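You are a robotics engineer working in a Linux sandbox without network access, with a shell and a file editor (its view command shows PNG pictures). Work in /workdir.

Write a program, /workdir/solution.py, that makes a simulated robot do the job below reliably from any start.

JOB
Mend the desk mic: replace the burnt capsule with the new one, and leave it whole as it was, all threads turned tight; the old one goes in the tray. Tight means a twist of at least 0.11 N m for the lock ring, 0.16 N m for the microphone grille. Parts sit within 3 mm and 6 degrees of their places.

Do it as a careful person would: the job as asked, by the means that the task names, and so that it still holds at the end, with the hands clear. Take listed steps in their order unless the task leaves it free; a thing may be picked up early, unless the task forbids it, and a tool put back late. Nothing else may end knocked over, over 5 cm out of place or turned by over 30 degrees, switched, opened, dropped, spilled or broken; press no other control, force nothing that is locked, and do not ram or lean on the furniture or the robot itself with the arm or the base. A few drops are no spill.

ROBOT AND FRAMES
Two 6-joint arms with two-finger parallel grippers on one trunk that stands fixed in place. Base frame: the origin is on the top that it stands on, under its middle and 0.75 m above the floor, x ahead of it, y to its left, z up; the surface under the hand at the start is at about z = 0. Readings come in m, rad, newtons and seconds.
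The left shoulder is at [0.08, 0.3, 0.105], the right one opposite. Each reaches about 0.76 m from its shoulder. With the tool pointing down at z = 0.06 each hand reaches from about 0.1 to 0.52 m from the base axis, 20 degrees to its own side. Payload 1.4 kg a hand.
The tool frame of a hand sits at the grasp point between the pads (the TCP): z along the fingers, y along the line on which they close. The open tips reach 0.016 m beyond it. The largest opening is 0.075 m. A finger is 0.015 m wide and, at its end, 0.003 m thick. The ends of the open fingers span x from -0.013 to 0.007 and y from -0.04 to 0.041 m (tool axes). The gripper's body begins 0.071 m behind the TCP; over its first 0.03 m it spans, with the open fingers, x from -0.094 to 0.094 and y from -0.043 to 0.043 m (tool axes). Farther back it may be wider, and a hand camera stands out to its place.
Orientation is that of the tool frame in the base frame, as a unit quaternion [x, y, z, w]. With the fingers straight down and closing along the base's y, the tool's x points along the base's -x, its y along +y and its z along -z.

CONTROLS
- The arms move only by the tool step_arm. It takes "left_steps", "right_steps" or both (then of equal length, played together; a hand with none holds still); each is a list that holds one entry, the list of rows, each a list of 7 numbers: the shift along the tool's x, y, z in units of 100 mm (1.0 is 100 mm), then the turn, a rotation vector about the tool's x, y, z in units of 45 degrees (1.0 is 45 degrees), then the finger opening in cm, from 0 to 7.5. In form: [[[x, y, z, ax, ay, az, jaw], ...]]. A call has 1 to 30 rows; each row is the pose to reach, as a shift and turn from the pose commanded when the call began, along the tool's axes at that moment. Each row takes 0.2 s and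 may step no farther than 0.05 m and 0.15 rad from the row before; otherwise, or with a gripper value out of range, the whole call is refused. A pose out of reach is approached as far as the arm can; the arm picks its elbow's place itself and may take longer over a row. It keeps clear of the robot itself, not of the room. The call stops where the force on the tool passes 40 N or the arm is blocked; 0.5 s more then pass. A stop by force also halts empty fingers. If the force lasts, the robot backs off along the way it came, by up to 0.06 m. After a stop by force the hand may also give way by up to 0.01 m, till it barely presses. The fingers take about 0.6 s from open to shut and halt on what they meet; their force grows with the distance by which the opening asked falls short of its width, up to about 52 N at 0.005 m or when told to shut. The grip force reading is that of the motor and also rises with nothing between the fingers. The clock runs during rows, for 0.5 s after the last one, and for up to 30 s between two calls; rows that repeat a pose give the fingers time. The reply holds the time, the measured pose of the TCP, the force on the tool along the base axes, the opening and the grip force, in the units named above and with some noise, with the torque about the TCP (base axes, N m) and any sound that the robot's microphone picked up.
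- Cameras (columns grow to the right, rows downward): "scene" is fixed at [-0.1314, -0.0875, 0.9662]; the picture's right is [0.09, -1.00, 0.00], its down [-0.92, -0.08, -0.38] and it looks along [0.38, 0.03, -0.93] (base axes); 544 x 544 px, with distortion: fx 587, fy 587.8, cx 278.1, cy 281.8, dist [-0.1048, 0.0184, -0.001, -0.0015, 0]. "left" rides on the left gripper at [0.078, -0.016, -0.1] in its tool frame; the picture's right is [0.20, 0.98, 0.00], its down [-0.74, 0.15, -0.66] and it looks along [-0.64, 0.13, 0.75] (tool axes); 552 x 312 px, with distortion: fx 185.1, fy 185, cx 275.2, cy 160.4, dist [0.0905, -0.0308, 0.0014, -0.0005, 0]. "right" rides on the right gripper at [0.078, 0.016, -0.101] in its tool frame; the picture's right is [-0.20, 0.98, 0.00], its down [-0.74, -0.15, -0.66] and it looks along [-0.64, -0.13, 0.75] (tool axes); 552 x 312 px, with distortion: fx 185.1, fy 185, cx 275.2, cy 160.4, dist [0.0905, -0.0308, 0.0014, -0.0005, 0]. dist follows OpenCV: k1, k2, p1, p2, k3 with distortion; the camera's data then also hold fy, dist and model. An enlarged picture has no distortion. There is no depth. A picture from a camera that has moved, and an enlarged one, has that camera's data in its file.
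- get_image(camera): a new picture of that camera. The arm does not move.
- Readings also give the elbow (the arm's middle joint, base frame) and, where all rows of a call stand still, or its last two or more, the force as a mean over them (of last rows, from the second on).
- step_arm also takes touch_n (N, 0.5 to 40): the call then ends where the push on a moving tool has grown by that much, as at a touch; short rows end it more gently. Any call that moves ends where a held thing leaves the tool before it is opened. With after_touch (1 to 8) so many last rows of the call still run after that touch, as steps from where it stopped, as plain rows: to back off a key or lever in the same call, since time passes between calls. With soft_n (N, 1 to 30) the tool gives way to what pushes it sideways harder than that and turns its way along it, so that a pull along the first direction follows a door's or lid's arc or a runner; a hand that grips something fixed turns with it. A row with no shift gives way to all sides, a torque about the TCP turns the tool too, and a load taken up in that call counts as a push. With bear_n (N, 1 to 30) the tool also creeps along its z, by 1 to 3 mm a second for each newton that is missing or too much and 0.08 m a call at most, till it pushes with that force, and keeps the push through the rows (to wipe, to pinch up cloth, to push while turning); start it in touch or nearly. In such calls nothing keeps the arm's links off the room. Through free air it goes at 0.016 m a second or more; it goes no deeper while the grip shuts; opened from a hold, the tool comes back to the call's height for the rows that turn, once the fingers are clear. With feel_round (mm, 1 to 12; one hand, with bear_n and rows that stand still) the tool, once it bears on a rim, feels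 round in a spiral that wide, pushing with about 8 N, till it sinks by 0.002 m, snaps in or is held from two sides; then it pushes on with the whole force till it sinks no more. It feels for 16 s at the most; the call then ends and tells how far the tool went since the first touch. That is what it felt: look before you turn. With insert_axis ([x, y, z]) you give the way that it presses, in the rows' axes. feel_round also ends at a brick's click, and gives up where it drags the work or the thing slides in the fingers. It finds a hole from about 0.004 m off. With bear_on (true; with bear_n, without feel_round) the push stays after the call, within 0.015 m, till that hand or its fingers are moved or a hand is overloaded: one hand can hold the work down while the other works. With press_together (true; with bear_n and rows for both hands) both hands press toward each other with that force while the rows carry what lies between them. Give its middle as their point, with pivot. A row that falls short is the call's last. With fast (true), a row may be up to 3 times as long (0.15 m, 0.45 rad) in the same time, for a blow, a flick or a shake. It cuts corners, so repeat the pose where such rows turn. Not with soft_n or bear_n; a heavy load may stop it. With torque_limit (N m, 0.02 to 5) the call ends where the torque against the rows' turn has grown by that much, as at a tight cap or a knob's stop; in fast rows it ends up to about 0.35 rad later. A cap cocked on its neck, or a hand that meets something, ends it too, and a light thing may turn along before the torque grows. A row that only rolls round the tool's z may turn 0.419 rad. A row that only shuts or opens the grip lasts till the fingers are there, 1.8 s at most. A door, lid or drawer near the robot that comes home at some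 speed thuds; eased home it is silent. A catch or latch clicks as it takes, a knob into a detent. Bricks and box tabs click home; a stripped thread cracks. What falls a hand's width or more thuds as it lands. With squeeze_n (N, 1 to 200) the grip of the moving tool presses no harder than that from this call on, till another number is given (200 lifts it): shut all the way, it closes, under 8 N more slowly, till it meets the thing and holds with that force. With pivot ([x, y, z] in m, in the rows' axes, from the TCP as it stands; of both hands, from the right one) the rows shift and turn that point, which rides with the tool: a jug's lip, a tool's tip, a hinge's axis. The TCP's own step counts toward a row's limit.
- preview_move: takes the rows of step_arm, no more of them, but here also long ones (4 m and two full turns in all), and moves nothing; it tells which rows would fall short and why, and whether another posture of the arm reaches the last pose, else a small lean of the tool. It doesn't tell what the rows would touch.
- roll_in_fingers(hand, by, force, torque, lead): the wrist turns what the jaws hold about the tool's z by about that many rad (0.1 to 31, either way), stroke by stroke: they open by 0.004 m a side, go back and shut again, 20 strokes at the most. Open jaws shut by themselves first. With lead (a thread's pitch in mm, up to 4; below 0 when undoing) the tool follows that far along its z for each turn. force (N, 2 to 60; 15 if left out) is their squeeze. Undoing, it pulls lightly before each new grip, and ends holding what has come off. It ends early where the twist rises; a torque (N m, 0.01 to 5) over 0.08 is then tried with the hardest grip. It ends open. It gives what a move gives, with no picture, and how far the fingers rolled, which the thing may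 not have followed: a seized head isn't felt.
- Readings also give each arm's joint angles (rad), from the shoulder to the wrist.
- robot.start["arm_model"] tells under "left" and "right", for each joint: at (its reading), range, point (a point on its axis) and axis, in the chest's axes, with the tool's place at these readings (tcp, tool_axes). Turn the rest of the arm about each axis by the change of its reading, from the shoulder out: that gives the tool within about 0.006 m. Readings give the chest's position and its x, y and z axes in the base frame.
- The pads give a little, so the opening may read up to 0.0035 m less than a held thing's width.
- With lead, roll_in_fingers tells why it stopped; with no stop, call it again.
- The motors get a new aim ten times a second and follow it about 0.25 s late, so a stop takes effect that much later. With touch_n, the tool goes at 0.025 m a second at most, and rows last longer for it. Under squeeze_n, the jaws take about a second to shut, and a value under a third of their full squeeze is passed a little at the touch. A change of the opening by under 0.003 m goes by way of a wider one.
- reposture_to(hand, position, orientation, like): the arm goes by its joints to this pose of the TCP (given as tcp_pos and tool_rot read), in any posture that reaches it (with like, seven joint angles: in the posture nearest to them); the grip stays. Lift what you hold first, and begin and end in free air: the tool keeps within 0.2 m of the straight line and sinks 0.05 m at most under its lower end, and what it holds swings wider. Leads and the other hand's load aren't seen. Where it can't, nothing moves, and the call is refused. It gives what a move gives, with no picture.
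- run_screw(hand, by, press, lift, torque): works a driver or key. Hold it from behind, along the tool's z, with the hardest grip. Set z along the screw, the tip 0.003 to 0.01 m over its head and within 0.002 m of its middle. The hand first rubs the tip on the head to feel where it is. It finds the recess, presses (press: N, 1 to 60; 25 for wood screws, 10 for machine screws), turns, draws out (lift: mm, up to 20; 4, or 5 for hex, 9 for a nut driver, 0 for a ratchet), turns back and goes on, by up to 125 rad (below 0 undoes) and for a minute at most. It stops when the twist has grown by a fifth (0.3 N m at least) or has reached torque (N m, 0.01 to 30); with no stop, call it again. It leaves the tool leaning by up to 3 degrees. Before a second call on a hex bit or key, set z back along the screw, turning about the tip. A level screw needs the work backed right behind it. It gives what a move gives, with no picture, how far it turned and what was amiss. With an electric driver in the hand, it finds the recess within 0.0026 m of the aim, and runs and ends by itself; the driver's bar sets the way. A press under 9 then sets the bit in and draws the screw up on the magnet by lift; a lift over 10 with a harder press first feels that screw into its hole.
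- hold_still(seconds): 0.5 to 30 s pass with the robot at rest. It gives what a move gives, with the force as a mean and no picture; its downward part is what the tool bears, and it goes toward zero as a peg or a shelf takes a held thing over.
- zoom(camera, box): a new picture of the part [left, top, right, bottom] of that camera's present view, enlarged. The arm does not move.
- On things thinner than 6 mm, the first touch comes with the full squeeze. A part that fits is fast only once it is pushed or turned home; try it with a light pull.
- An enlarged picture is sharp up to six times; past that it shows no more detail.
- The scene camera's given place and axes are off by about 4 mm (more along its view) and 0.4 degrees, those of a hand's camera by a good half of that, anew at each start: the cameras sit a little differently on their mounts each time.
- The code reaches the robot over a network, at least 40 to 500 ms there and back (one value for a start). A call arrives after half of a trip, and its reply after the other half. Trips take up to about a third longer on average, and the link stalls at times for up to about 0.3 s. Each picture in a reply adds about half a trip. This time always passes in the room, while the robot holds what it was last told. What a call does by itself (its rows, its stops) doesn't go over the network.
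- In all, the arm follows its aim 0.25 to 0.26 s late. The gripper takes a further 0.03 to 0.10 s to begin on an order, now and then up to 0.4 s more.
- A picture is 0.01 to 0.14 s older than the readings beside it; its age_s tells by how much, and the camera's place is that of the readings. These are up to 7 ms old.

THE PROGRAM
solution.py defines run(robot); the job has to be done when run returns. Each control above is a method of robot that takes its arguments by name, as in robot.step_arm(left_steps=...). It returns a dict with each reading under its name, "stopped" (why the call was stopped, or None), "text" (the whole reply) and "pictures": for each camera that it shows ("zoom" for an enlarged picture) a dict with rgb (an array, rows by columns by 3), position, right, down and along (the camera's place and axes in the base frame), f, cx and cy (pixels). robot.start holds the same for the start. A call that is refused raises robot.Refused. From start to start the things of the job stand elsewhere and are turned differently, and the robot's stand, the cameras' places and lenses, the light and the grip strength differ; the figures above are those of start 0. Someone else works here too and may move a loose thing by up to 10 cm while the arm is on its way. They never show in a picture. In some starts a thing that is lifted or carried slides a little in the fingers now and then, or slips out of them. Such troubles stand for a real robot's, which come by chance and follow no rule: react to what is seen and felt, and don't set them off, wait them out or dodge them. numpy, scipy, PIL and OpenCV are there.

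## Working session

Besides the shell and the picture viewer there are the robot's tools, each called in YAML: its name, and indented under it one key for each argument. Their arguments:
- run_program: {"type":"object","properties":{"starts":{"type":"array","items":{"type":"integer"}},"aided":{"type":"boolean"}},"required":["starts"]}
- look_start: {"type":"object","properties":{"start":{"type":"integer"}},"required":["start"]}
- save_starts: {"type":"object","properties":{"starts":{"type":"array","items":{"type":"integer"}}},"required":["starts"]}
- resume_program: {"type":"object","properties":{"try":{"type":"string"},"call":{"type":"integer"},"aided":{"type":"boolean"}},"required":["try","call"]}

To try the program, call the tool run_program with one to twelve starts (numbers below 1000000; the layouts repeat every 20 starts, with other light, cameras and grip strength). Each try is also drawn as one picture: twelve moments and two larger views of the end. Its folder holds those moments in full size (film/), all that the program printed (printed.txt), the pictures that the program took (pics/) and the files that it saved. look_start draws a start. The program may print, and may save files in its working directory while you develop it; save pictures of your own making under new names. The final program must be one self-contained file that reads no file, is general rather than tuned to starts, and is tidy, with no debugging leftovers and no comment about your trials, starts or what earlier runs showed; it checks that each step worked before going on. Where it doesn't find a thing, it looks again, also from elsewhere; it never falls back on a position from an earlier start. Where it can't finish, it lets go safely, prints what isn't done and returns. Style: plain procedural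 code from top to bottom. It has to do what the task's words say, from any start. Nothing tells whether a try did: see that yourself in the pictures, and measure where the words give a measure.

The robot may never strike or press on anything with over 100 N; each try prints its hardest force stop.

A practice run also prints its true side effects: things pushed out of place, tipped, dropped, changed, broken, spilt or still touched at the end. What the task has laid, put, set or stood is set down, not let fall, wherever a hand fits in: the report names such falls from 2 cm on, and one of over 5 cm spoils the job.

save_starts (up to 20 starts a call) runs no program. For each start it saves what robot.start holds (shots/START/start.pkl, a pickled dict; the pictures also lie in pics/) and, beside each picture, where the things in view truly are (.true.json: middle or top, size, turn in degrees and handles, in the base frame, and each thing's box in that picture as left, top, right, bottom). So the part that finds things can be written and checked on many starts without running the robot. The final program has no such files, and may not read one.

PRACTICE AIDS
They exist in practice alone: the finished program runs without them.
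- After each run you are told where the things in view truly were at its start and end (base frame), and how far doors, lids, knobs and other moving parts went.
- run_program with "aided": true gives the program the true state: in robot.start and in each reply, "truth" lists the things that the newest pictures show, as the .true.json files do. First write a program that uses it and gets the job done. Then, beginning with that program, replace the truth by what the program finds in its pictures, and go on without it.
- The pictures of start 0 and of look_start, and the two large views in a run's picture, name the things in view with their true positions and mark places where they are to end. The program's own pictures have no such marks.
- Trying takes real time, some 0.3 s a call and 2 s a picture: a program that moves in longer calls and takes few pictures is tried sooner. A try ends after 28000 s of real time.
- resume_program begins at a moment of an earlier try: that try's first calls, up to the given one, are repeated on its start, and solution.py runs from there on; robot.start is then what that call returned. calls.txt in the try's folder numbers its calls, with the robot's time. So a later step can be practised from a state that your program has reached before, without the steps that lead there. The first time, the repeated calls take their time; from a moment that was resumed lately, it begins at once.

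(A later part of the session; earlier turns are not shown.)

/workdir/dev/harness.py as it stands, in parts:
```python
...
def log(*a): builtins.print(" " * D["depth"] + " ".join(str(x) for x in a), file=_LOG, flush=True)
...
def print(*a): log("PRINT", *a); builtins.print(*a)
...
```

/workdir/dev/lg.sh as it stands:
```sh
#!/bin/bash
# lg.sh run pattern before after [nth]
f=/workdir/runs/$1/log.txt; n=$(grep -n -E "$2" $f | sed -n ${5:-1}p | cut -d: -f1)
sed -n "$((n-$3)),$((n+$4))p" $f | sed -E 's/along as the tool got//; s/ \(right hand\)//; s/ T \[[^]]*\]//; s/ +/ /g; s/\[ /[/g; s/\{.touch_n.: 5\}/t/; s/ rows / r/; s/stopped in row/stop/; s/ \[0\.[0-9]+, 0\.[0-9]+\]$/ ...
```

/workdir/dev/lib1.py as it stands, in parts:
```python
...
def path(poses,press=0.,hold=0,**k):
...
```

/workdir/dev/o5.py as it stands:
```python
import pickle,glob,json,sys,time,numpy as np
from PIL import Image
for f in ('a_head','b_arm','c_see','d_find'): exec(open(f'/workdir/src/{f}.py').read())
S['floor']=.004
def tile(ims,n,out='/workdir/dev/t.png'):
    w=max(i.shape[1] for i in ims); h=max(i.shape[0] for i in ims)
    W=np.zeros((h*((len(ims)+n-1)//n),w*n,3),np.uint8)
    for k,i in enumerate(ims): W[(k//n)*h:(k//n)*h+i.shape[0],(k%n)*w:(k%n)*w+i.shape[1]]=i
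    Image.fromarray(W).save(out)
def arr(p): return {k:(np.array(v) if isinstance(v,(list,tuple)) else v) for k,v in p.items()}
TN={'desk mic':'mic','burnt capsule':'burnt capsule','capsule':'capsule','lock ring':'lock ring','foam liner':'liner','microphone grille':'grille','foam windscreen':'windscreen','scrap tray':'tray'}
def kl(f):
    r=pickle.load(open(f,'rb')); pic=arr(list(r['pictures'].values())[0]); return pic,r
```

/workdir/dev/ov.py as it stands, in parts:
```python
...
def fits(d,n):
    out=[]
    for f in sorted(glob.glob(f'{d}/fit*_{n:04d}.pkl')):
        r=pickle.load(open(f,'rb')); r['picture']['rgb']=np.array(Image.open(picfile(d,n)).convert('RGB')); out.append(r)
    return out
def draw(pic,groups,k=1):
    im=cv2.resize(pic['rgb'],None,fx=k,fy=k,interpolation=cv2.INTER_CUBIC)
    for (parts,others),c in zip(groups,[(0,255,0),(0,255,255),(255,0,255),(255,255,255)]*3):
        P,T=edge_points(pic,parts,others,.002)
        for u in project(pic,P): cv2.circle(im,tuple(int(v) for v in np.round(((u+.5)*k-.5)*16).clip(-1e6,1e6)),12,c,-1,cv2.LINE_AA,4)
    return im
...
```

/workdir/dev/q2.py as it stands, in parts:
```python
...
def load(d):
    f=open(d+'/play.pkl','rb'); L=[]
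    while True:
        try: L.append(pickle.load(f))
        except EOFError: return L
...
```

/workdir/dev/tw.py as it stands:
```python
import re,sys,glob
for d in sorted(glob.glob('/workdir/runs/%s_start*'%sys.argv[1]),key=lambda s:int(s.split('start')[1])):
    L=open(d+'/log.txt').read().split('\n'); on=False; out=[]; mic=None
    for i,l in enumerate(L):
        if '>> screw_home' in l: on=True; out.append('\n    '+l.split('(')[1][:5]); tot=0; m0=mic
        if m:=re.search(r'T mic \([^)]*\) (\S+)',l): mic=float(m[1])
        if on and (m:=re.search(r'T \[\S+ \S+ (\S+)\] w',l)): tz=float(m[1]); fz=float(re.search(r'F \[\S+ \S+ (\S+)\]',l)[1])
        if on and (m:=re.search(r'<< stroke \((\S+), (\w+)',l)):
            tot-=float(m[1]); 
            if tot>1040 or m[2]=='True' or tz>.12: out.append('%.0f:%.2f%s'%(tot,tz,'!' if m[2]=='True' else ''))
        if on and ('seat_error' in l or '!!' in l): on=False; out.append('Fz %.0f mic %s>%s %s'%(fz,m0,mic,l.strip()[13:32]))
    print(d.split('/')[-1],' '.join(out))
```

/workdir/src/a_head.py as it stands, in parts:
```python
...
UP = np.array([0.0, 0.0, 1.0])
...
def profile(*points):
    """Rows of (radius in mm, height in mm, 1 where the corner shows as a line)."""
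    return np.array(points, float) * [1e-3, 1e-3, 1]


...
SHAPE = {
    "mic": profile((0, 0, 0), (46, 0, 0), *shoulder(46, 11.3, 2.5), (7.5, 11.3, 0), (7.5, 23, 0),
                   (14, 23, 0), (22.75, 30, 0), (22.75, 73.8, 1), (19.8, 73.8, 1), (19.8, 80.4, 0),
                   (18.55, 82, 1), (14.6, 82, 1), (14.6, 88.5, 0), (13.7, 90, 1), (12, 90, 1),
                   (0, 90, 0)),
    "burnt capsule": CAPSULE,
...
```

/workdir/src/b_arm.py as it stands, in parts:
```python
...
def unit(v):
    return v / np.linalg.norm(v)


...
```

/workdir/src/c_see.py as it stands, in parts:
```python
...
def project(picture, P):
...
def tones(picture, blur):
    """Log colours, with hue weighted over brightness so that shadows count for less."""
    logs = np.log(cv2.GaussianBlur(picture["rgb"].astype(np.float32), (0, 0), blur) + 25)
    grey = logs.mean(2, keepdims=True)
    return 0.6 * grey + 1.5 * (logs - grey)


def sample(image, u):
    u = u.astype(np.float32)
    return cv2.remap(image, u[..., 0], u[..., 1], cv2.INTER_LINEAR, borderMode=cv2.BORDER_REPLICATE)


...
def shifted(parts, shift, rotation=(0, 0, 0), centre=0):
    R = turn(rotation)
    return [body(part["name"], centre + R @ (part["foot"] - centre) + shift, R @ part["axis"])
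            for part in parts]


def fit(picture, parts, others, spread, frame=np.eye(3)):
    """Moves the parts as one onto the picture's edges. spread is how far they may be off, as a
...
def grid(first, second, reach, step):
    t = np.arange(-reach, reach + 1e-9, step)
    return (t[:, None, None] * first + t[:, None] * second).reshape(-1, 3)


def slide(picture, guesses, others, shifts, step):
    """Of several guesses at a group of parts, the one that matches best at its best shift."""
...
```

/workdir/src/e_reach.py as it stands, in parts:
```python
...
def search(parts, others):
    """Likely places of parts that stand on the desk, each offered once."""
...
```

View /workdir/dev/t.png

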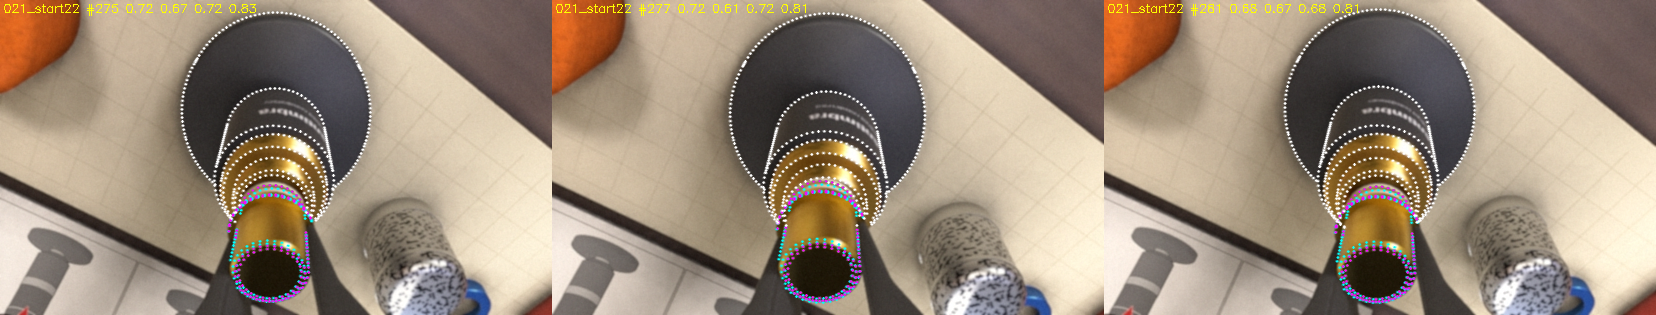

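```bash
cd /workdir && cat > dev/hb.py <<'E'
# see_held's height less the true one, before the part is on
import re,sys,glob,numpy as np
C={'capsule':('capsule',101,12),'lock':('ring',95,18),'liner':('liner',114,17),'grille':('grille',111,45),'windscreen':('wind',123,44)}
for run in sys.argv[1:]:
  for d in sorted(glob.glob('/workdir/runs/%s_start*'%run),key=lambda s:int(s.split('start')[1])):
    on=None; T={}; R={k:[] for k in C}
    for l in open(d+'/log.txt'):
        if m:=re.search(r'>> put_on \((\w+)',l): on=m[1]
        if re.search(r'>> screw_home|seat_error|>> recover',l): on=None
        if m:=re.search(r'T (\w+) \((\S+), (\S+), (\S+)\)',l): T[m[1]]=float(m[4]); fresh=m[1]
        if on and (m:=re.search(r'<< see_held \((\S+), (\S+)\)',l)):
            t=T[C[on][0]]-C[on][1]
            if C[on][2]-1<t<C[on][2]+13: R[on].append(float(m[1])*1e3-t)
    print(d.split('start')[1].rjust(2),*['%s %+.1f'%(k[:4],np.median(v)) if v else ' '*9 for k,v in R.items()],sep='   ')
E
python3 dev/hb.py 020 021
python3 - <<'E'
src=open('/workdir/dev/ov.py').read().split("if __name__")[0]; exec(src)
ims=[]
for d,n in (('021_start22',265),('021_start24',256),('021_start27',273)):
    F=fits('/workdir/runs/'+d,n); pic=F[0]['picture']; u=project(pic,F[0]['out'][0]['foot']+UP*.017)
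    im=draw(pic,[(F[0]['out'],F[0]['others'])],4); x,y=(u*4).astype(int); ims.append(im[max(0,y-330):y+330,x-260:x+260])
tile(ims,3)
E
```

```text
 1   caps -0.2   lock +0.0   line +0.2   gril +0.6   wind +1.3
 3   caps -2.5   lock +1.0   line +1.2   gril +1.5            
 4   caps -0.1   lock +0.4   line +0.2   gril +1.2   wind +1.2
 6   caps +1.3   lock +0.2   line +0.2   gril +1.3   wind +1.7
 7   caps -0.1   lock +0.8   line +0.3   gril +1.1   wind +1.1
 8   caps -0.6   lock +0.2   line -0.3   gril +0.3   wind +0.8
 9   caps -0.6   lock +0.1   line +0.1   gril +0.7   wind +0.9
10   caps -0.4   lock +0.6   line +0.4   gril +0.8   wind +1.6
12   caps +1.0   lock +0.4   line +1.5   gril +1.6   wind +1.3
13   caps -0.8   lock +0.6   line +0.7   gril +0.9   wind +1.2
15   caps -0.0   lock +0.3   line +0.7                        
16   caps -0.7   lock +0.9   line +1.0   gril +0.4   wind +1.3
20   caps -2.5   lock +0.4   line +1.2   gril +0.9   wind +1.8
21   caps -0.5   lock +0.6   line +0.5                        
22   caps -2.5   lock +0.0   line +0.8   gril +1.0   wind +1.4
23   caps -2.0   lock +0.3   line +0.7   gril +1.5   wind +1.5
24   caps -1.6   lock +1.0   line +1.1   gril +1.3   wind +1.3
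25   caps -2.1   lock +0.5   line +1.0                        
26   caps -0.0   lock +0.3   line +0.5   gril +1.2   wind +1.1
27   caps -2.3   lock +0.0   line +0.5   gril +1.3   wind +2.1
28   caps -0.8   lock +0.4   line -0.0   gril +0.5   wind +1.1
29   caps -2.7   lock +0.0   line +0.6   gril +1.3   wind +1.3
30   caps -2.1   lock +0.0   line +0.8   gril +0.6   wind +1.4
31   caps -0.6   lock +0.5   line +0.4   gril +0.1   wind +1.2
```

View /workdir/dev/t.png

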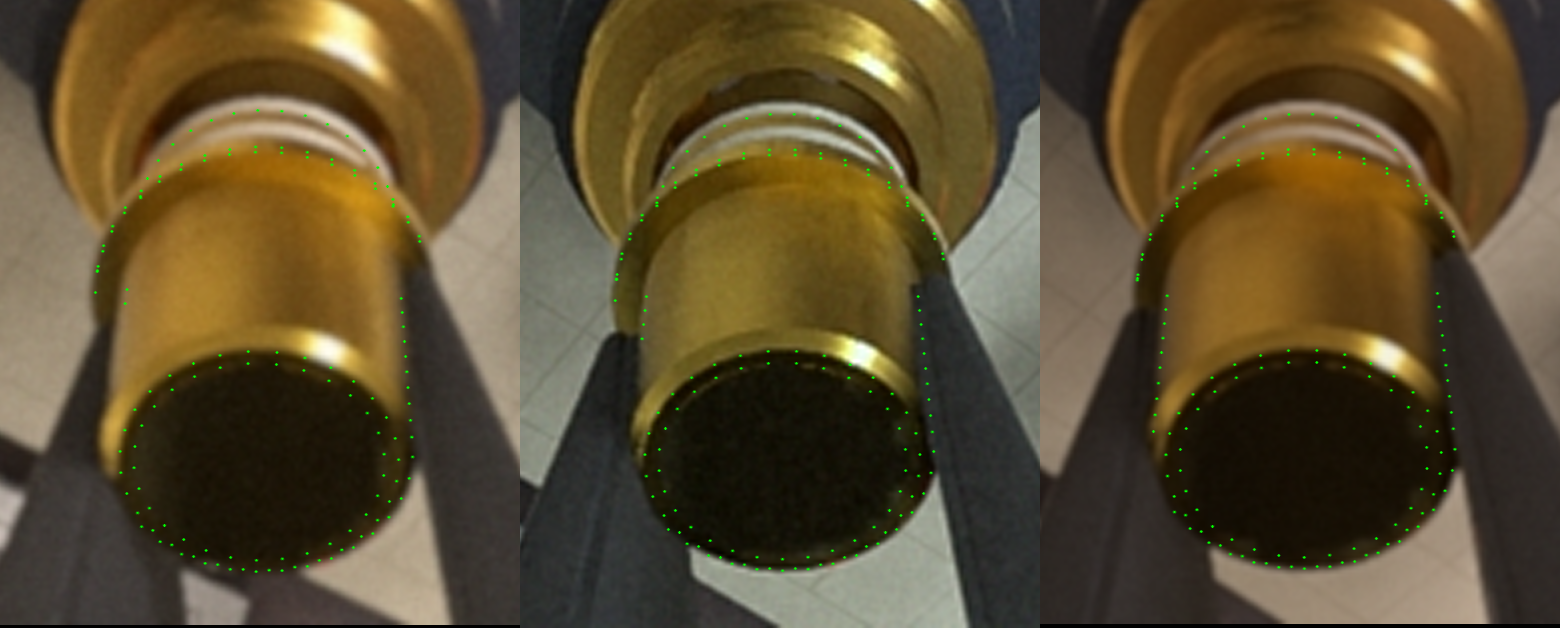

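```bash
cd /workdir && cat > dev/cset.py <<'E'
src=open('/workdir/dev/ov.py').read().split("if __name__")[0]; exec(src)
import re,os
C={'capsule':('capsule',101,12),'lock':('ring',95,18),'liner':('liner',114,17),'grille':('grille',111,45),'windscreen':('wind',123,44)}
out=[]
for d in sorted(glob.glob('/workdir/runs/02[01]_start*')):
    on=None; T={}; k=0
    for l in open(d+'/log.txt'):
        if m:=re.search(r'>> put_on \((\w+)',l): on=m[1]; k=0
        if re.search(r'>> screw_home|seat_error|>> recover',l): on=None
        if m:=re.search(r'T (\w+) \((\S+), (\S+), (\S+)\)',l): T[m[1]]=float(m[4])
        if m:=re.search(r'fit#(\d+)',l): n=int(m[1])
        if on=='capsule' and (m:=re.search(r'<< see_held \((\S+), (\S+)\)',l)):
            t=T[C[on][0]]-C[on][1]
            if 11<t<25 and k<3:
                F=fits(d,n); k+=1; best=max(F[:-1],key=lambda r:r['share']); mic=F[-1]['out'][0]
                part=best['out'][0]; ray=unit(part['foot']+.017*UP-best['picture']['position'])
                h=(part['foot']-mic['foot'])@mic['axis']-.078
                true=shifted([part],ray*(t*1e-3-h)/ray[2])[0]
                out.append(dict(tag=os.path.basename(d)[4:]+'#%d'%n,pic=best['picture'],true=true,others=best['others'],ray=ray,frame=best['frame']))
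pickle.dump(out,open('/workdir/dev/cset.pkl','wb')); print(len(out))
# edge strength along the profile, on the side that faces the camera, and across the top
def strength(c,rh,ang):
    p=c['true']; e=c['pic']['position']-p['foot']; e=unit(e-(e@p['axis'])*p['axis']); f=np.cross(p['axis'],e)
    P=p['foot']+rh[:,None,1:]*p['axis']+rh[:,None,:1]*(np.cos(ang)[:,None]*e+np.sin(ang)[:,None]*f)
    return sample(tones(c['pic'],.6),project(c['pic'],P)).mean(1)
np.set_printoptions(precision=2,suppress=True,linewidth=220)
hs=np.arange(-3,10,.25); A=np.array([strength(c,np.c_[0*hs+11,hs]*1e-3,np.radians(np.arange(-30,31,3))) for c in out])
print('side h'); print(hs[1:-1:1]); print(np.median(np.linalg.norm(A[:,2:]-A[:,:-2],axis=2),0))
rs=np.arange(7.5,12.6,.2)
for a0 in (0,60,-60,90,-90,180):
    A=np.array([strength(c,np.c_[rs,0*rs+34]*1e-3,np.radians(np.arange(-15,16,3)+a0)) for c in out]); G=np.linalg.norm(A[:,2:]-A[:,:-2],axis=2)
    if not a0: print(rs[1:-1])
    print(a0,np.median(G,0))
E
python3 dev/cset.py
```

```text
71
side h
[-2.75 -2.5  -2.25 -2.   -1.75 -1.5  -1.25 -1.   -0.75 -0.5  -0.25  0.    0.25  0.5   0.75  1.    1.25  1.5   1.75  2.    2.25  2.5   2.75  3.    3.25  3.5   3.75  4.    4.25  4.5   4.75  5.    5.25  5.5   5.75  6.
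  6.25  6.5   6.75  7.    7.25  7.5   7.75  8.    8.25  8.5   8.75  9.    9.25  9.5 ]
[0.03 0.03 0.04 0.04 0.06 0.08 0.1  0.11 0.11 0.12 0.14 0.14 0.13 0.13 0.17 0.2  0.2  0.2  0.17 0.15 0.1  0.07 0.09 0.15 0.18 0.18 0.16 0.13 0.09 0.1  0.18 0.18 0.17 0.17 0.16 0.14 0.15 0.16 0.19 0.21 0.21 0.2  0.19
 0.18 0.18 0.18 0.17 0.16 0.17 0.14]
[ 7.7  7.9  8.1  8.3  8.5  8.7  8.9  9.1  9.3  9.5  9.7  9.9 10.1 10.3 10.5 10.7 10.9 11.1 11.3 11.5 11.7 11.9 12.1 12.3]
0 [0.04 0.07 0.1  0.12 0.15 0.14 0.1  0.16 0.17 0.15 0.27 0.45 0.46 0.31 0.14 0.1  0.07 0.04 0.02 0.02 0.03 0.04 0.04 0.03]
60 [0.04 0.04 0.06 0.08 0.09 0.1  0.14 0.18 0.2  0.25 0.42 0.55 0.41 0.19 0.07 0.03 0.11 0.19 0.27 0.3  0.28 0.23 0.17 0.12]
-60 [0.03 0.04 0.06 0.07 0.08 0.1  0.11 0.11 0.11 0.1  0.11 0.12 0.12 0.12 0.14 0.16 0.17 0.14 0.12 0.11 0.11 0.1  0.08 0.06]
90 [0.04 0.04 0.05 0.05 0.07 0.09 0.13 0.12 0.11 0.09 0.17 0.26 0.26 0.2  0.14 0.15 0.17 0.17 0.13 0.09 0.05 0.03 0.02 0.02]
-90 [0.03 0.05 0.06 0.08 0.11 0.11 0.11 0.1  0.07 0.05 0.07 0.14 0.17 0.27 0.47 0.48 0.33 0.12 0.1  0.13 0.14 0.13 0.09 0.04]
180 [0.03 0.05 0.05 0.05 0.05 0.06 0.07 0.11 0.16 0.28 0.42 0.47 0.42 0.34 0.19 0.08 0.03 0.02 0.02 0.01 0.01 0.01 0.01 0.02]
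```

```bash
cd /workdir && cat > dev/cfit.py <<'E'
exec(open('/workdir/dev/o5.py').read())
C=pickle.load(open('/workdir/dev/cset.pkl','rb'))[::2]
up=[(11, 12, 0), (13.6, 12, 0), (13.6, 12.8, 1),(11.05, 12.8, 0), (11.05, 33, 0), (10, 34, 1)]
V={'old':SHAPE['capsule'],
 'no9':profile((0,0,0),(10,0,0),(11,1,0),*up,(0,34,0)),
 'sq':profile((0,0,0),(11,0,0),*up,(0,34,0)),
 'sq+':profile((0,0,0),(11,0,0),(11,1.3,1),(11,3.4,1),(11,5,1),*up,(0,34,0)),
 'sq13.8':profile((0,0,0),(11,0,0),(11,1.3,1),(11,3.4,1),(11, 12, 0), (13.8, 12, 0), (13.8, 12.8, 0),(11.05, 12.8, 0), (11.05, 33, 0), (10, 34, 1),(0,34,0)),
 'sq13.5':profile((0,0,0),(11,0,0),(11,1.3,1),(11,3.4,1),(11, 12, 0), (13.5, 12, 0), (13.5, 12.8, 0),(11, 12.8, 0), (11, 33, 0), (10, 34, 1),(0,34,0)),
}
for k in sys.argv[1:]:
    SHAPE['capsule']=V[k]; E=[]; Sh=[]
    for c in C:
        row=[]
        for off in (-.003,0,.003):
            g=shifted([c['true']],c['ray']*off); R=c['frame']
            g=slide(c['pic'],[g],c['others'],grid(R[:,0],R[:,2],.008,.0008),.0008)
            out,sh=fit(c['pic'],g,c['others'],(0.003, 0.0004, 0.003, 0.006, 0.02, 1e-4),R)
            row.append((out[0]['foot']-c['true']['foot'])[2]*1e3); Sh.append(sh)
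        E.append(row)
    E=np.array(E); print(k,'mean',E.mean(0).round(2),'std %.2f'%E.std(),'range %.1f %.1f'%(E.min(),E.max()),'share %.2f min %.2f'%(np.mean(Sh),min(Sh)))
E
(python3 dev/cfit.py old no9 sq > dev/w1.txt & python3 dev/cfit.py sq+ sq13.8 sq13.5 > dev/w2.txt; wait); cat dev/w1.txt dev/w2.txt
```

```text
old mean [ 0.26 -0.65 -1.45] std 1.05 range -3.0 1.8 share 0.72 min 0.50
no9 mean [ 0.18 -0.76 -1.5 ] std 1.02 range -3.0 1.6 share 0.77 min 0.55
sq mean [-0.09 -0.79 -1.52] std 0.80 range -2.8 1.1 share 0.77 min 0.64
sq+ mean [ 0.14 -0.36 -1.32] std 0.90 range -3.0 1.5 share 0.76 min 0.61
sq13.8 mean [ 0.18 -0.55 -1.53] std 1.02 range -3.5 2.4 share 0.75 min 0.60
sq13.5 mean [ 0.74 -0.12 -0.96] std 0.95 range -2.4 2.7 share 0.77 min 0.57
```

```bash
cd /workdir && sed -i 's/^for k in sys.argv\[1:\]:/for k,sp in [(k,sp) for k in sys.argv[1:] for sp in (.008,.03)]:/; s/(0.003, 0.0004, 0.003, 0.006, 0.02, 1e-4)/(sp, 0.0004, sp, 0.006, 0.02, 1e-4)/; s/print(k,/print(k,sp,/' dev/cfit.py && (python3 dev/cfit.py no9 sq > dev/w1.txt & python3 dev/cfit.py sq+ sq13.5 > dev/w2.txt; wait); cat dev/w1.txt dev/w2.txt
```

```text
no9 0.008 mean [ 0.08 -0.64 -1.36] std 1.05 range -3.1 1.5 share 0.78 min 0.63
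no9 0.03 mean [ 0.07 -0.64 -1.34] std 1.06 range -3.1 1.5 share 0.78 min 0.62
sq 0.008 mean [-0.17 -0.74 -1.27] std 0.68 range -2.7 1.2 share 0.77 min 0.63
sq 0.03 mean [-0.19 -0.74 -1.22] std 0.66 range -2.7 1.3 share 0.77 min 0.62
sq+ 0.008 mean [ 0.22 -0.21 -0.96] std 0.80 range -2.7 1.4 share 0.76 min 0.61
sq+ 0.03 mean [ 0.23 -0.18 -0.86] std 0.75 range -2.6 1.4 share 0.76 min 0.60
sq13.5 0.008 mean [ 0.86  0.07 -0.6 ] std 0.98 range -2.3 3.3 share 0.78 min 0.58
sq13.5 0.03 mean [ 0.87  0.1  -0.54] std 1.00 range -2.3 3.5 share 0.78 min 0.57
```

```bash
cd /workdir && sed -i 's/for sp in (.008,.03)/for sp in (.001,.003)/; s/(sp, 0.0004, sp, 0.006, 0.02, 1e-4)/(.008, sp, .008, 0.006, 0.02, 1e-4)/' dev/cfit.py && (python3 dev/cfit.py no9 sq > dev/w1.txt & python3 dev/cfit.py sq+ sq13.5 > dev/w2.txt; wait); cat dev/w1.txt dev/w2.txt
```

```text
no9 0.001 mean [-0.34 -0.63 -1.11] std 1.08 range -3.1 1.4 share 0.78 min 0.63
no9 0.003 mean [-0.44 -0.67 -0.91] std 1.10 range -3.2 1.3 share 0.78 min 0.61
sq 0.001 mean [-0.67 -0.92 -1.13] std 0.60 range -2.7 0.8 share 0.77 min 0.64
sq 0.003 mean [-0.8  -0.98 -1.06] std 0.61 range -2.7 0.3 share 0.77 min 0.63
sq+ 0.001 mean [-0.02 -0.15 -0.38] std 0.66 range -2.7 1.5 share 0.77 min 0.60
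sq+ 0.003 mean [-0.09 -0.14 -0.25] std 0.67 range -2.7 1.5 share 0.77 min 0.63
sq13.5 0.001 mean [ 0.6   0.11 -0.21] std 1.03 range -2.3 4.0 share 0.80 min 0.63
sq13.5 0.003 mean [ 0.55  0.13 -0.11] std 1.08 range -2.3 4.5 share 0.80 min 0.65
```

```bash
cd /workdir && f(){ awk '/>> put_on \(windscreen/{p=1} p' runs/$1/log.txt | grep -E "<< see_held|touch_n|T wind|T mic|PRINT|seat_err" | sed -E 's/along as the tool got//; s/ \(right hand\)//; s/ T \[[^]]*\]//; s/ +/ /g; s/\[ /[/g; s/\{.touch_n.: (...).*\}/t\1/; s/ rows / r/; s/stopped in row/stop/; s/ \[0\.[0-9]+, 0\.[0-9]+\]$//' | cut -c1-110 | awk '/touch|stop| t[0-9]/{print prev; print; prev=""; k=2; next} k>0{print; k--; next} /see_held/{prev=$0}' | grep -v '^$' | head -$2; }; f 021_start31 50
```

```text
 << see_held (0.05422, 0.001068) [-1.4 -0. 21.4] [1.2 0.3]
 #466 754.5 r16 t5.0 [231.2 -190.4 157.3] yaw 33 F [-1.6, -0.6, -0.4] w 57.0 15 stop 5: TOUCH 
 T wind (222, -190, 163) -90.0 4
 #467 755.8 r13 t5.5 [231.1 -190.4 157.3] yaw 33 F [0.7, 0.3, 1.2] w 57.0 15 stop 3: TOUCH 
 T wind (221, -190, 163) -90.0 4
 #468 757.4 r13 t7.0 [231.1 -190.4 150.6] yaw 33 F [0.8, -2.0, 0.1] w 56.9 14 stop 4: TOUCH 
 T wind (220, -191, 156) -92.0 15
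 #469 758.6 r11 t6.5 [232.2 -191.4 150.4] yaw 33 F [-1.0, -0.1, -0.6] w 56.9 13 stop 3: TOUCH 
 #470 759.9 r11 t8.0 [231.7 -191. 150.4] yaw 33 F [-1.2, -0.9, 0.9] w 56.7 13 stop 3: TOUCH 
 T wind (220, -191, 156) -92.0 15
 << see_held (0.03395, 0.0008417) [-4.6 -0.1 21.4] [13.2 0.3]
 << see_held (0.05731, 0.0007601) [-4.7 -0.2 21.2] [14.2 0.4]
 #476 766.9 r17 t5.0 [230.7 -191.6 153.1] yaw 33 F [-0.3, -0.9, 0.4] w 56.7 13 stop 7: TOUCH 
 T wind (219, -192, 159) -93.0 14
 #477 768.1 r12 t5.5 [231.7 -191. 149.7] yaw 33 F [-0.3, 0.1, 0.9] w 56.4 11 stop 3: TOUCH 
 T wind (219, -192, 157) -94.0 17
 #478 769.4 r11 t6.0 [231.5 -191.5 149.8] yaw 33 F [-0.4, -0.7, 0.4] w 56.4 11 stop 3: TOUCH 
 T wind (219, -192, 156) -94.0 17
 #479 770.6 r11 t7.5 [231.9 -190.9 149.4] yaw 33 F [2.3, 1.3, 2.6] w 56.4 11 stop 3: TOUCH 
 << see_held (0.0351, 0.0003627) [-5.5 -0.1 19. ] [20.7 0.5]
 T wind (217, -194, 178) -93.0 24
 << see_held (0.05726, 0.0008017) [-5.7 -0.1 19. ] [21. 0.7]
 #485 777.9 r17 t5.0 [230.8 -192.6 151.5] yaw 33 F [0.7, 0.6, 0.3] w 56.4 12 stop 8: TOUCH 
 T wind (218, -193, 158) -93.0 18
 #486 779.2 r12 t5.5 [230.7 -192.3 151.5] yaw 33 F [-0.7, -1.2, 0.5] w 56.4 11 stop 3: TOUCH 
 T wind (218, -194, 158) -93.0 19
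 #487 780.4 r12 t7.0 [230.9 -192.3 151.1] yaw 33 F [0.2, 0.3, 0.6] w 56.3 11 stop 3: TOUCH 
 T wind (218, -193, 158) -93.0 19
 << see_held (0.03674, 0.0005597) [-5.7 -0.2 18.8] [22. 0.7]
 #499 795.4 r11 t5.0 [221.8 -328.3 26.1] yaw -10 F [0.5, -1.4, -0.9] w 56.3 12 stop 8: TOUCH 
 T wind (211, -327, 34) -138.0 2
 T wind (212, -326, 33) -138.0 0
 #509 811.9 r14 t5.0 [222.3 -329.5 29.1] yaw 79 F [1.3, -0.4, 1.1] w 75.0 0 
 T wind (211, -326, 33) -138.0 0
 T wind (205, -326, 188) -136.0 15
 << see_held (0.05259, 0.001224) [-1.2 -0.1 22.8] [1.2 0.3]
 #524 831.3 r16 t5.0 [232.4 -190.3 159.7] yaw 33 F [-1.4, -1.4, -1.8] w 57.4 14 stop 5: TOUCH 
 T wind (224, -189, 164) 175.0 1
 #525 832.6 r13 t5.5 [231.7 -189.9 159.2] yaw 33 F [-0.1, -0.9, 1.2] w 57.4 14 stop 3: TOUCH 
 T wind (223, -189, 164) 175.0 1
 #526 833.9 r13 t7.0 [230.7 -191.4 158. ] yaw 33 F [-2.3, -1.1, -1.2] w 57.4 15 stop 4: TOUCH 
 T wind (221, -190, 163) 175.0 5
 #527 835.3 r13 t6.5 [230.2 -192.1 157.3] yaw 33 F [-0.7, 0.1, 0.1] w 57.4 14 stop 4: TOUCH 
 T wind (220, -191, 163) 175.0 7
 #528 837.3 r13 t8.0 [233.8 -190.4 146. ] yaw 33 F [0.1, 0.8, -1.6] w 57.4 14 stop 6: TOUCH 
 T wind (224, -190, 151) 175.0 7
 #529 838.5 r10 t7.5 [234.1 -190. 145.9] yaw 33 F [-1.3, 1.9, 0.9] w 57.4 14 stop 3: TOUCH 
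 #530 839.9 r10 {'touch_n': 9} [233.8 -190.3 145.7] yaw 33 F [-0.5, -0.5, -1.1] w 57.4 14 stop 3: TOUCH 
 << see_held (0.02833, 0.00107) [-3.2 -0.2 22.3] [7.6 0.2]
 T wind (222, -191, 176) 174.0 10
```

```bash
cd /workdir && W=135 dev/lg.sh 021_start21 "PRINT" 15 0 1 | grep -v "^ T tray"; W=135 dev/lg.sh 021_start21 "PRINT" 18 0 2; echo; W=135 dev/lg.sh 021_start25 "PRINT" 14 0 1; echo; W=135 dev/lg.sh 021_start27 "PRINT" 17 0 1
```

```text
 T burnt (227, 171, 46) -68.0 11
 #231 413.3 r11 {'touch_n': 7.0} [222.4 169.2 59. ] yaw 71 F [-0.8, -3.4, -1.2] w 20.9 20 stop 3: TOUCH 
 T burnt (227, 171, 36) -68.0 10
 #232 414.5 r8 {'touch_n': 6.5} [222.1 168.3 53.3] yaw 71 F [-0.7, -2.5, -0.7] w 20.9 20 stop 2: TOUCH 
 T burnt (227, 170, 29) -68.0 10
 #233 415.6 r7 {'touch_n': 7.0} [222.8 168.8 52.6] yaw 70 F [-0.2, -3.4, -1.1] w 20.9 20 stop 2: TOUCH 
 T burnt (227, 171, 30) -68.0 10
 #234 417.6 r7 {'touch_n': 8.5} [223.5 170.4 52. ] yaw 71 F [-0.1, 1.0, 3.4] w 20.9 19 stop 5: TOUCH 
 T burnt (228, 172, 28) -68.0 10
 #235 418.8 r1 [223.2 169.5 49.8] yaw 71 F [-1.3, -1.2, -0.7] w 46.1 0 
 T burnt (229, 178, 27) -68.0 0
 #236 420.5 r5 [222.1 166.4 76.7] yaw 71 F [2.3, 5.3, 1.5] w 46.1 0 
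 fit#237 ['burnt'] share 0.34 [227.7 183.7 11.9] axis [0.1 -0.1]
 !! set_down Trouble the burnt capsule does not stand
 !! put_in_tray Trouble the burnt capsule does not stand
PRINT Trying again, since the burnt capsule does not stand
 #248 437.8 r3 [225.7 180.4 76. ] yaw 71 F [-1.2, -3.7, -1.6] w 46.1 0 
 fit#249 ['burnt'] share 0.75 [225.7 180.4 15.9] axis [0.1 -0.1]
 #250 439.6 r7 {'touch_n': 5.0} [224.6 178.4 69.2] yaw 71 F [-1.2, -2.8, -1.3] w 46.1 0 stop 2: TOUCH 
 #251 440.7 r5 {'touch_n': 5.5} [224.8 179.3 75.8] yaw 71 F [1.8, 2.1, 1.0] w 46.1 0 stop 2: TOUCH 
 #252 442.7 r6 {'touch_n': 7.0} [225.6 176.4 56.5] yaw 71 F [-1.5, -2.8, -0.7] w 46.1 0 stop 5: TOUCH 
 #253 444.1 r2 {'touch_n': 6.5} [224.6 176.9 48.9] yaw 71 F [-1.3, -5.6, 0.4] w 46.1 0 
 #254 445.4 r3 [224. 174.2 40.1] yaw 71 F [-0.5, 0.6, -1.2] w 46.1 0 
 #255 446.8 r3 [226.5 179.7 58.5] yaw 71 F [0.4, 0.7, 0.2] w 46.1 0 
 #256 448.1 r3 [225.1 176.3 56.1] yaw 71 F [0.8, 1.1, 0.5] w 46.1 0 
 #257 450.4 r1 {'squeeze_n': 20} [224.4 175.1 56.5] yaw 71 F [-0.9, -3.4, 0.8] w 20.9 20 
 T burnt (229, 178, 29) -68.0 0
 #258 453.2 r10 [222.2 168. 153.6] yaw 71 F [1.6, 2.4, 0.6] w 20.9 20 
 T burnt (227, 175, 127) -67.0 10
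 #259 454.5 r3 [224.1 170.9 159.8] yaw 71 F [1.1, 3.3, 1.5] w 20.9 20 
 T burnt (229, 179, 133) -67.0 12
 fit#260 ['burnt'] share 0.76 [228.5 183.2 122.5] axis [-3.9 -11. ]
 << see_in_fingers [3.3 -0. 39.4] [-12.2 -0. ]
 !! pick_up Trouble the burnt capsule has slid in the fingers
PRINT Trying again, since the burnt capsule has slid in the fingers

 #245 443.3 r4 [272.8 -183.9 64.4] yaw 59 F [-0.7, -0.3, 0.1] w 46.0 0 
 fit#246 ['capsu'] share 0.74 [274.5 -182.4 6. ] axis [-0.3 -0.3]
 #247 445.8 r6 {'touch_n': 5.0} [275.2 -183.3 44.1] yaw 59 F [0.0, 0.1, -0.2] w 46.0 0 
 #248 447.3 r4 [274.2 -182.1 41.2] yaw 59 F [0.3, 0.6, 0.4] w 46.0 0 
 #249 449.9 r1 {'squeeze_n': 20} [273.9 -182.7 39.5] yaw 58 F [0.3, 0.7, 1.6] w 20.9 16 
 #250 452.8 r11 [275.4 -181.4 149.8] yaw 58 F [-1.5, -0.8, 0.0] w 20.7 16 
 T capsule (285, -178, 119) -133.0 0
 #251 454.4 r4 [273.6 -182.1 152.1] yaw 59 F [0.5, 0.3, -0.3] w 20.7 16 
 T capsule (283, -180, 121) -132.0 1
 fit#252 ['capsu'] share 0.59 [272.8 -182.9 108.2] axis [-0.2 -0.6]
 fit#252 ['capsu'] share 0.57 [273.7 -181.3 108.5] axis [-3. -5.3]
 fit#252 ['capsu'] share 0.70 [273.8 -181.6 104.7] axis [0.2 -0.2]
 << see_in_fingers [-0.2 -0.1 47.4] [-0.3 -0.1]
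 !! pick_up Trouble the capsule has slid in the fingers
PRINT Trying again, since the capsule has slid in the fingers

 T burnt (223, 164, 126) -67.0 19
 fit#221 ['burnt'] share 0.78 [221. 167.7 115.3] axis [-6.1 -17.1]
 << see_in_fingers [-0.1 0. 36.4] [-0.8 -0. ]
 #222 393.4 r4 [224.3 164.3 90.1] yaw 70 F [-0.2, 2.4, 0.4] w 21.0 16 
 T burnt (230, 170, 65) -68.0 13
 #223 394.7 r3 [220.2 158.2 70.4] yaw 71 F [1.4, 3.2, 0.2] w 21.0 17 
 T burnt (227, 162, 46) -69.0 10
 #224 395.8 r11 {'touch_n': 5.0} [220.1 159. 65.9] yaw 71 F [0.4, 1.8, 0.0] w 21.0 17 stop 2: TOUCH 
 T burnt (227, 162, 41) -69.0 9
 #225 397.9 r10 {'touch_n': 5.5} [222.2 161. 53.8] yaw 70 F [0.7, 1.8, 1.0] w 21.0 16 stop 6: TOUCH 
 T burnt (229, 164, 30) -69.0 9
 #226 399.0 r7 {'touch_n': 6.0} [222.5 162.1 52.8] yaw 70 F [2.1, 3.9, 2.8] w 21.0 17 stop 2: TOUCH 
 T burnt (229, 165, 28) -69.0 9
 #227 400.6 r6 {'touch_n': 7.5} [223.4 162. 61.1] yaw 70 F [-1.2, -4.4, -1.0] w 21.0 16 stop 3: TOUCH 
 T burnt (230, 166, 38) -69.0 10
 !! set_down Trouble the burnt capsule could not be set down
 !! put_in_tray Trouble the burnt capsule could not be set down
PRINT Trying again, since the burnt capsule could not be set down
```

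```bash
cd /workdir && python3 dev/tw.py 021 | sed -E 's/ [0-9-]{1,3}:-?0\.0[0-9]!//g; s/ +\(.*//' | cut -c1-170
```

```text
021_start20 
    lock  1064:0.19 1070:0.12 1075:0.21 1081:0.18 1087:0.34 Fz 0 mic -86.0>-87.0
    grill 1064:0.21 1069:0.23 1074:0.25 1079:0.25 1084:0.33 1089:0.27 1095:0.31 Fz -1 mic -87.0>-88.0
021_start21 
    lock  1064:0.07 1070:0.22 1076:0.14 1082:0.22 1086:0.33 1091:0.34 Fz -1 mic -86.0>-87.0
021_start22 
    lock  1064:0.12 1071:0.13 1077:0.21 1083:0.27 1088:0.30 Fz -0 mic -87.0>-88.0
    grill 1064:0.21 1069:0.22 1075:0.28 1080:0.33 1085:0.41 Fz -1 mic -88.0>-92.0
021_start23 
    lock  1064:0.14 1071:0.16 1076:0.19 1082:0.16 1087:0.34 1091:0.44 Fz -2 mic -86.0>-91.0
    grill 1064:0.17 1070:0.18 1076:0.35 1081:0.29 1086:0.36 Fz -1 mic -91.0>-97.0
021_start24 
    lock  1064:0.15 1069:0.18 1075:0.16 1080:0.12 1085:0.29 1089:0.23 1094:0.44 Fz -1 mic -87.0>-89.0
    grill 1064:0.18 1069:0.20 1075:0.25 1079:0.32 1084:0.33 Fz 0 mic -88.0>-90.0
021_start25 
    lock  1064:0.14 1070:0.12 1076:0.16 1082:0.13 1087:0.32 1091:0.33 1097:0.28 Fz -1 mic -86.0>-91.0
021_start26 
    lock  1065:0.12 1071:0.14 1077:0.18 1083:0.23 1088:0.35 Fz -0 mic -85.0>-86.0
    grill 1064:0.19 1069:0.11 1075:0.23 1080:0.28 1085:0.32 1090:0.31 Fz -2 mic -86.0>-95.0
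021_start27 
    lock  1064:0.12 1069:0.20 1075:0.14 1080:0.17 1084:0.37 1088:0.30 Fz 0 mic -87.0>-88.0
    grill 1063:0.14 1069:0.22 1074:0.25 1079:0.29 1084:0.32 1088:0.26 1093:0.43 Fz -1 mic -88.0>-94.0
021_start28 
    lock  1064:0.14 1070:0.14 1076:0.20 1082:0.19 1087:0.20 1093:0.22 1097:0.34 Fz 0 mic -83.0>-84.0
    grill 1064:0.17 1069:0.10 1074:0.25 1080:0.29 1085:0.28 1090:0.25 1095:0.37 Fz -1 mic -84.0>-99.0
021_start29 
    lock  1064:0.16 1069:0.21 1075:0.11 1080:0.22 1085:0.17 1091:0.21 1096:0.24 1101:0.16 1106:0.31 1111:0.36 Fz -1 mic -88.0>-109.0
    grill 1064:0.14 1070:0.22 1075:0.21 1081:0.33 1086:0.25 1090:0.32 Fz -1 mic -109.0>-112.0
021_start30 
    lock  1064:0.15 1070:0.13 1076:0.21 1082:0.22 1087:0.45 Fz -2 mic -88.0>-89.0
    grill 1064:0.16 1069:0.22 1075:0.29 1080:0.22 1084:0.38 Fz -2 mic -89.0>-91.0
021_start31 
    lock  1065:0.12 1071:0.21 1077:0.25 1083:0.18 1088:0.25 1094:0.43 Fz -0 mic -85.0>-86.0
    grill 1064:0.15 1071:0.15 1076:0.22 1082:0.22 1088:0.23 1092:0.36 1098:0.19 1103:0.28 1107:0.45 Fz 1 mic -86.0>-102.0
```

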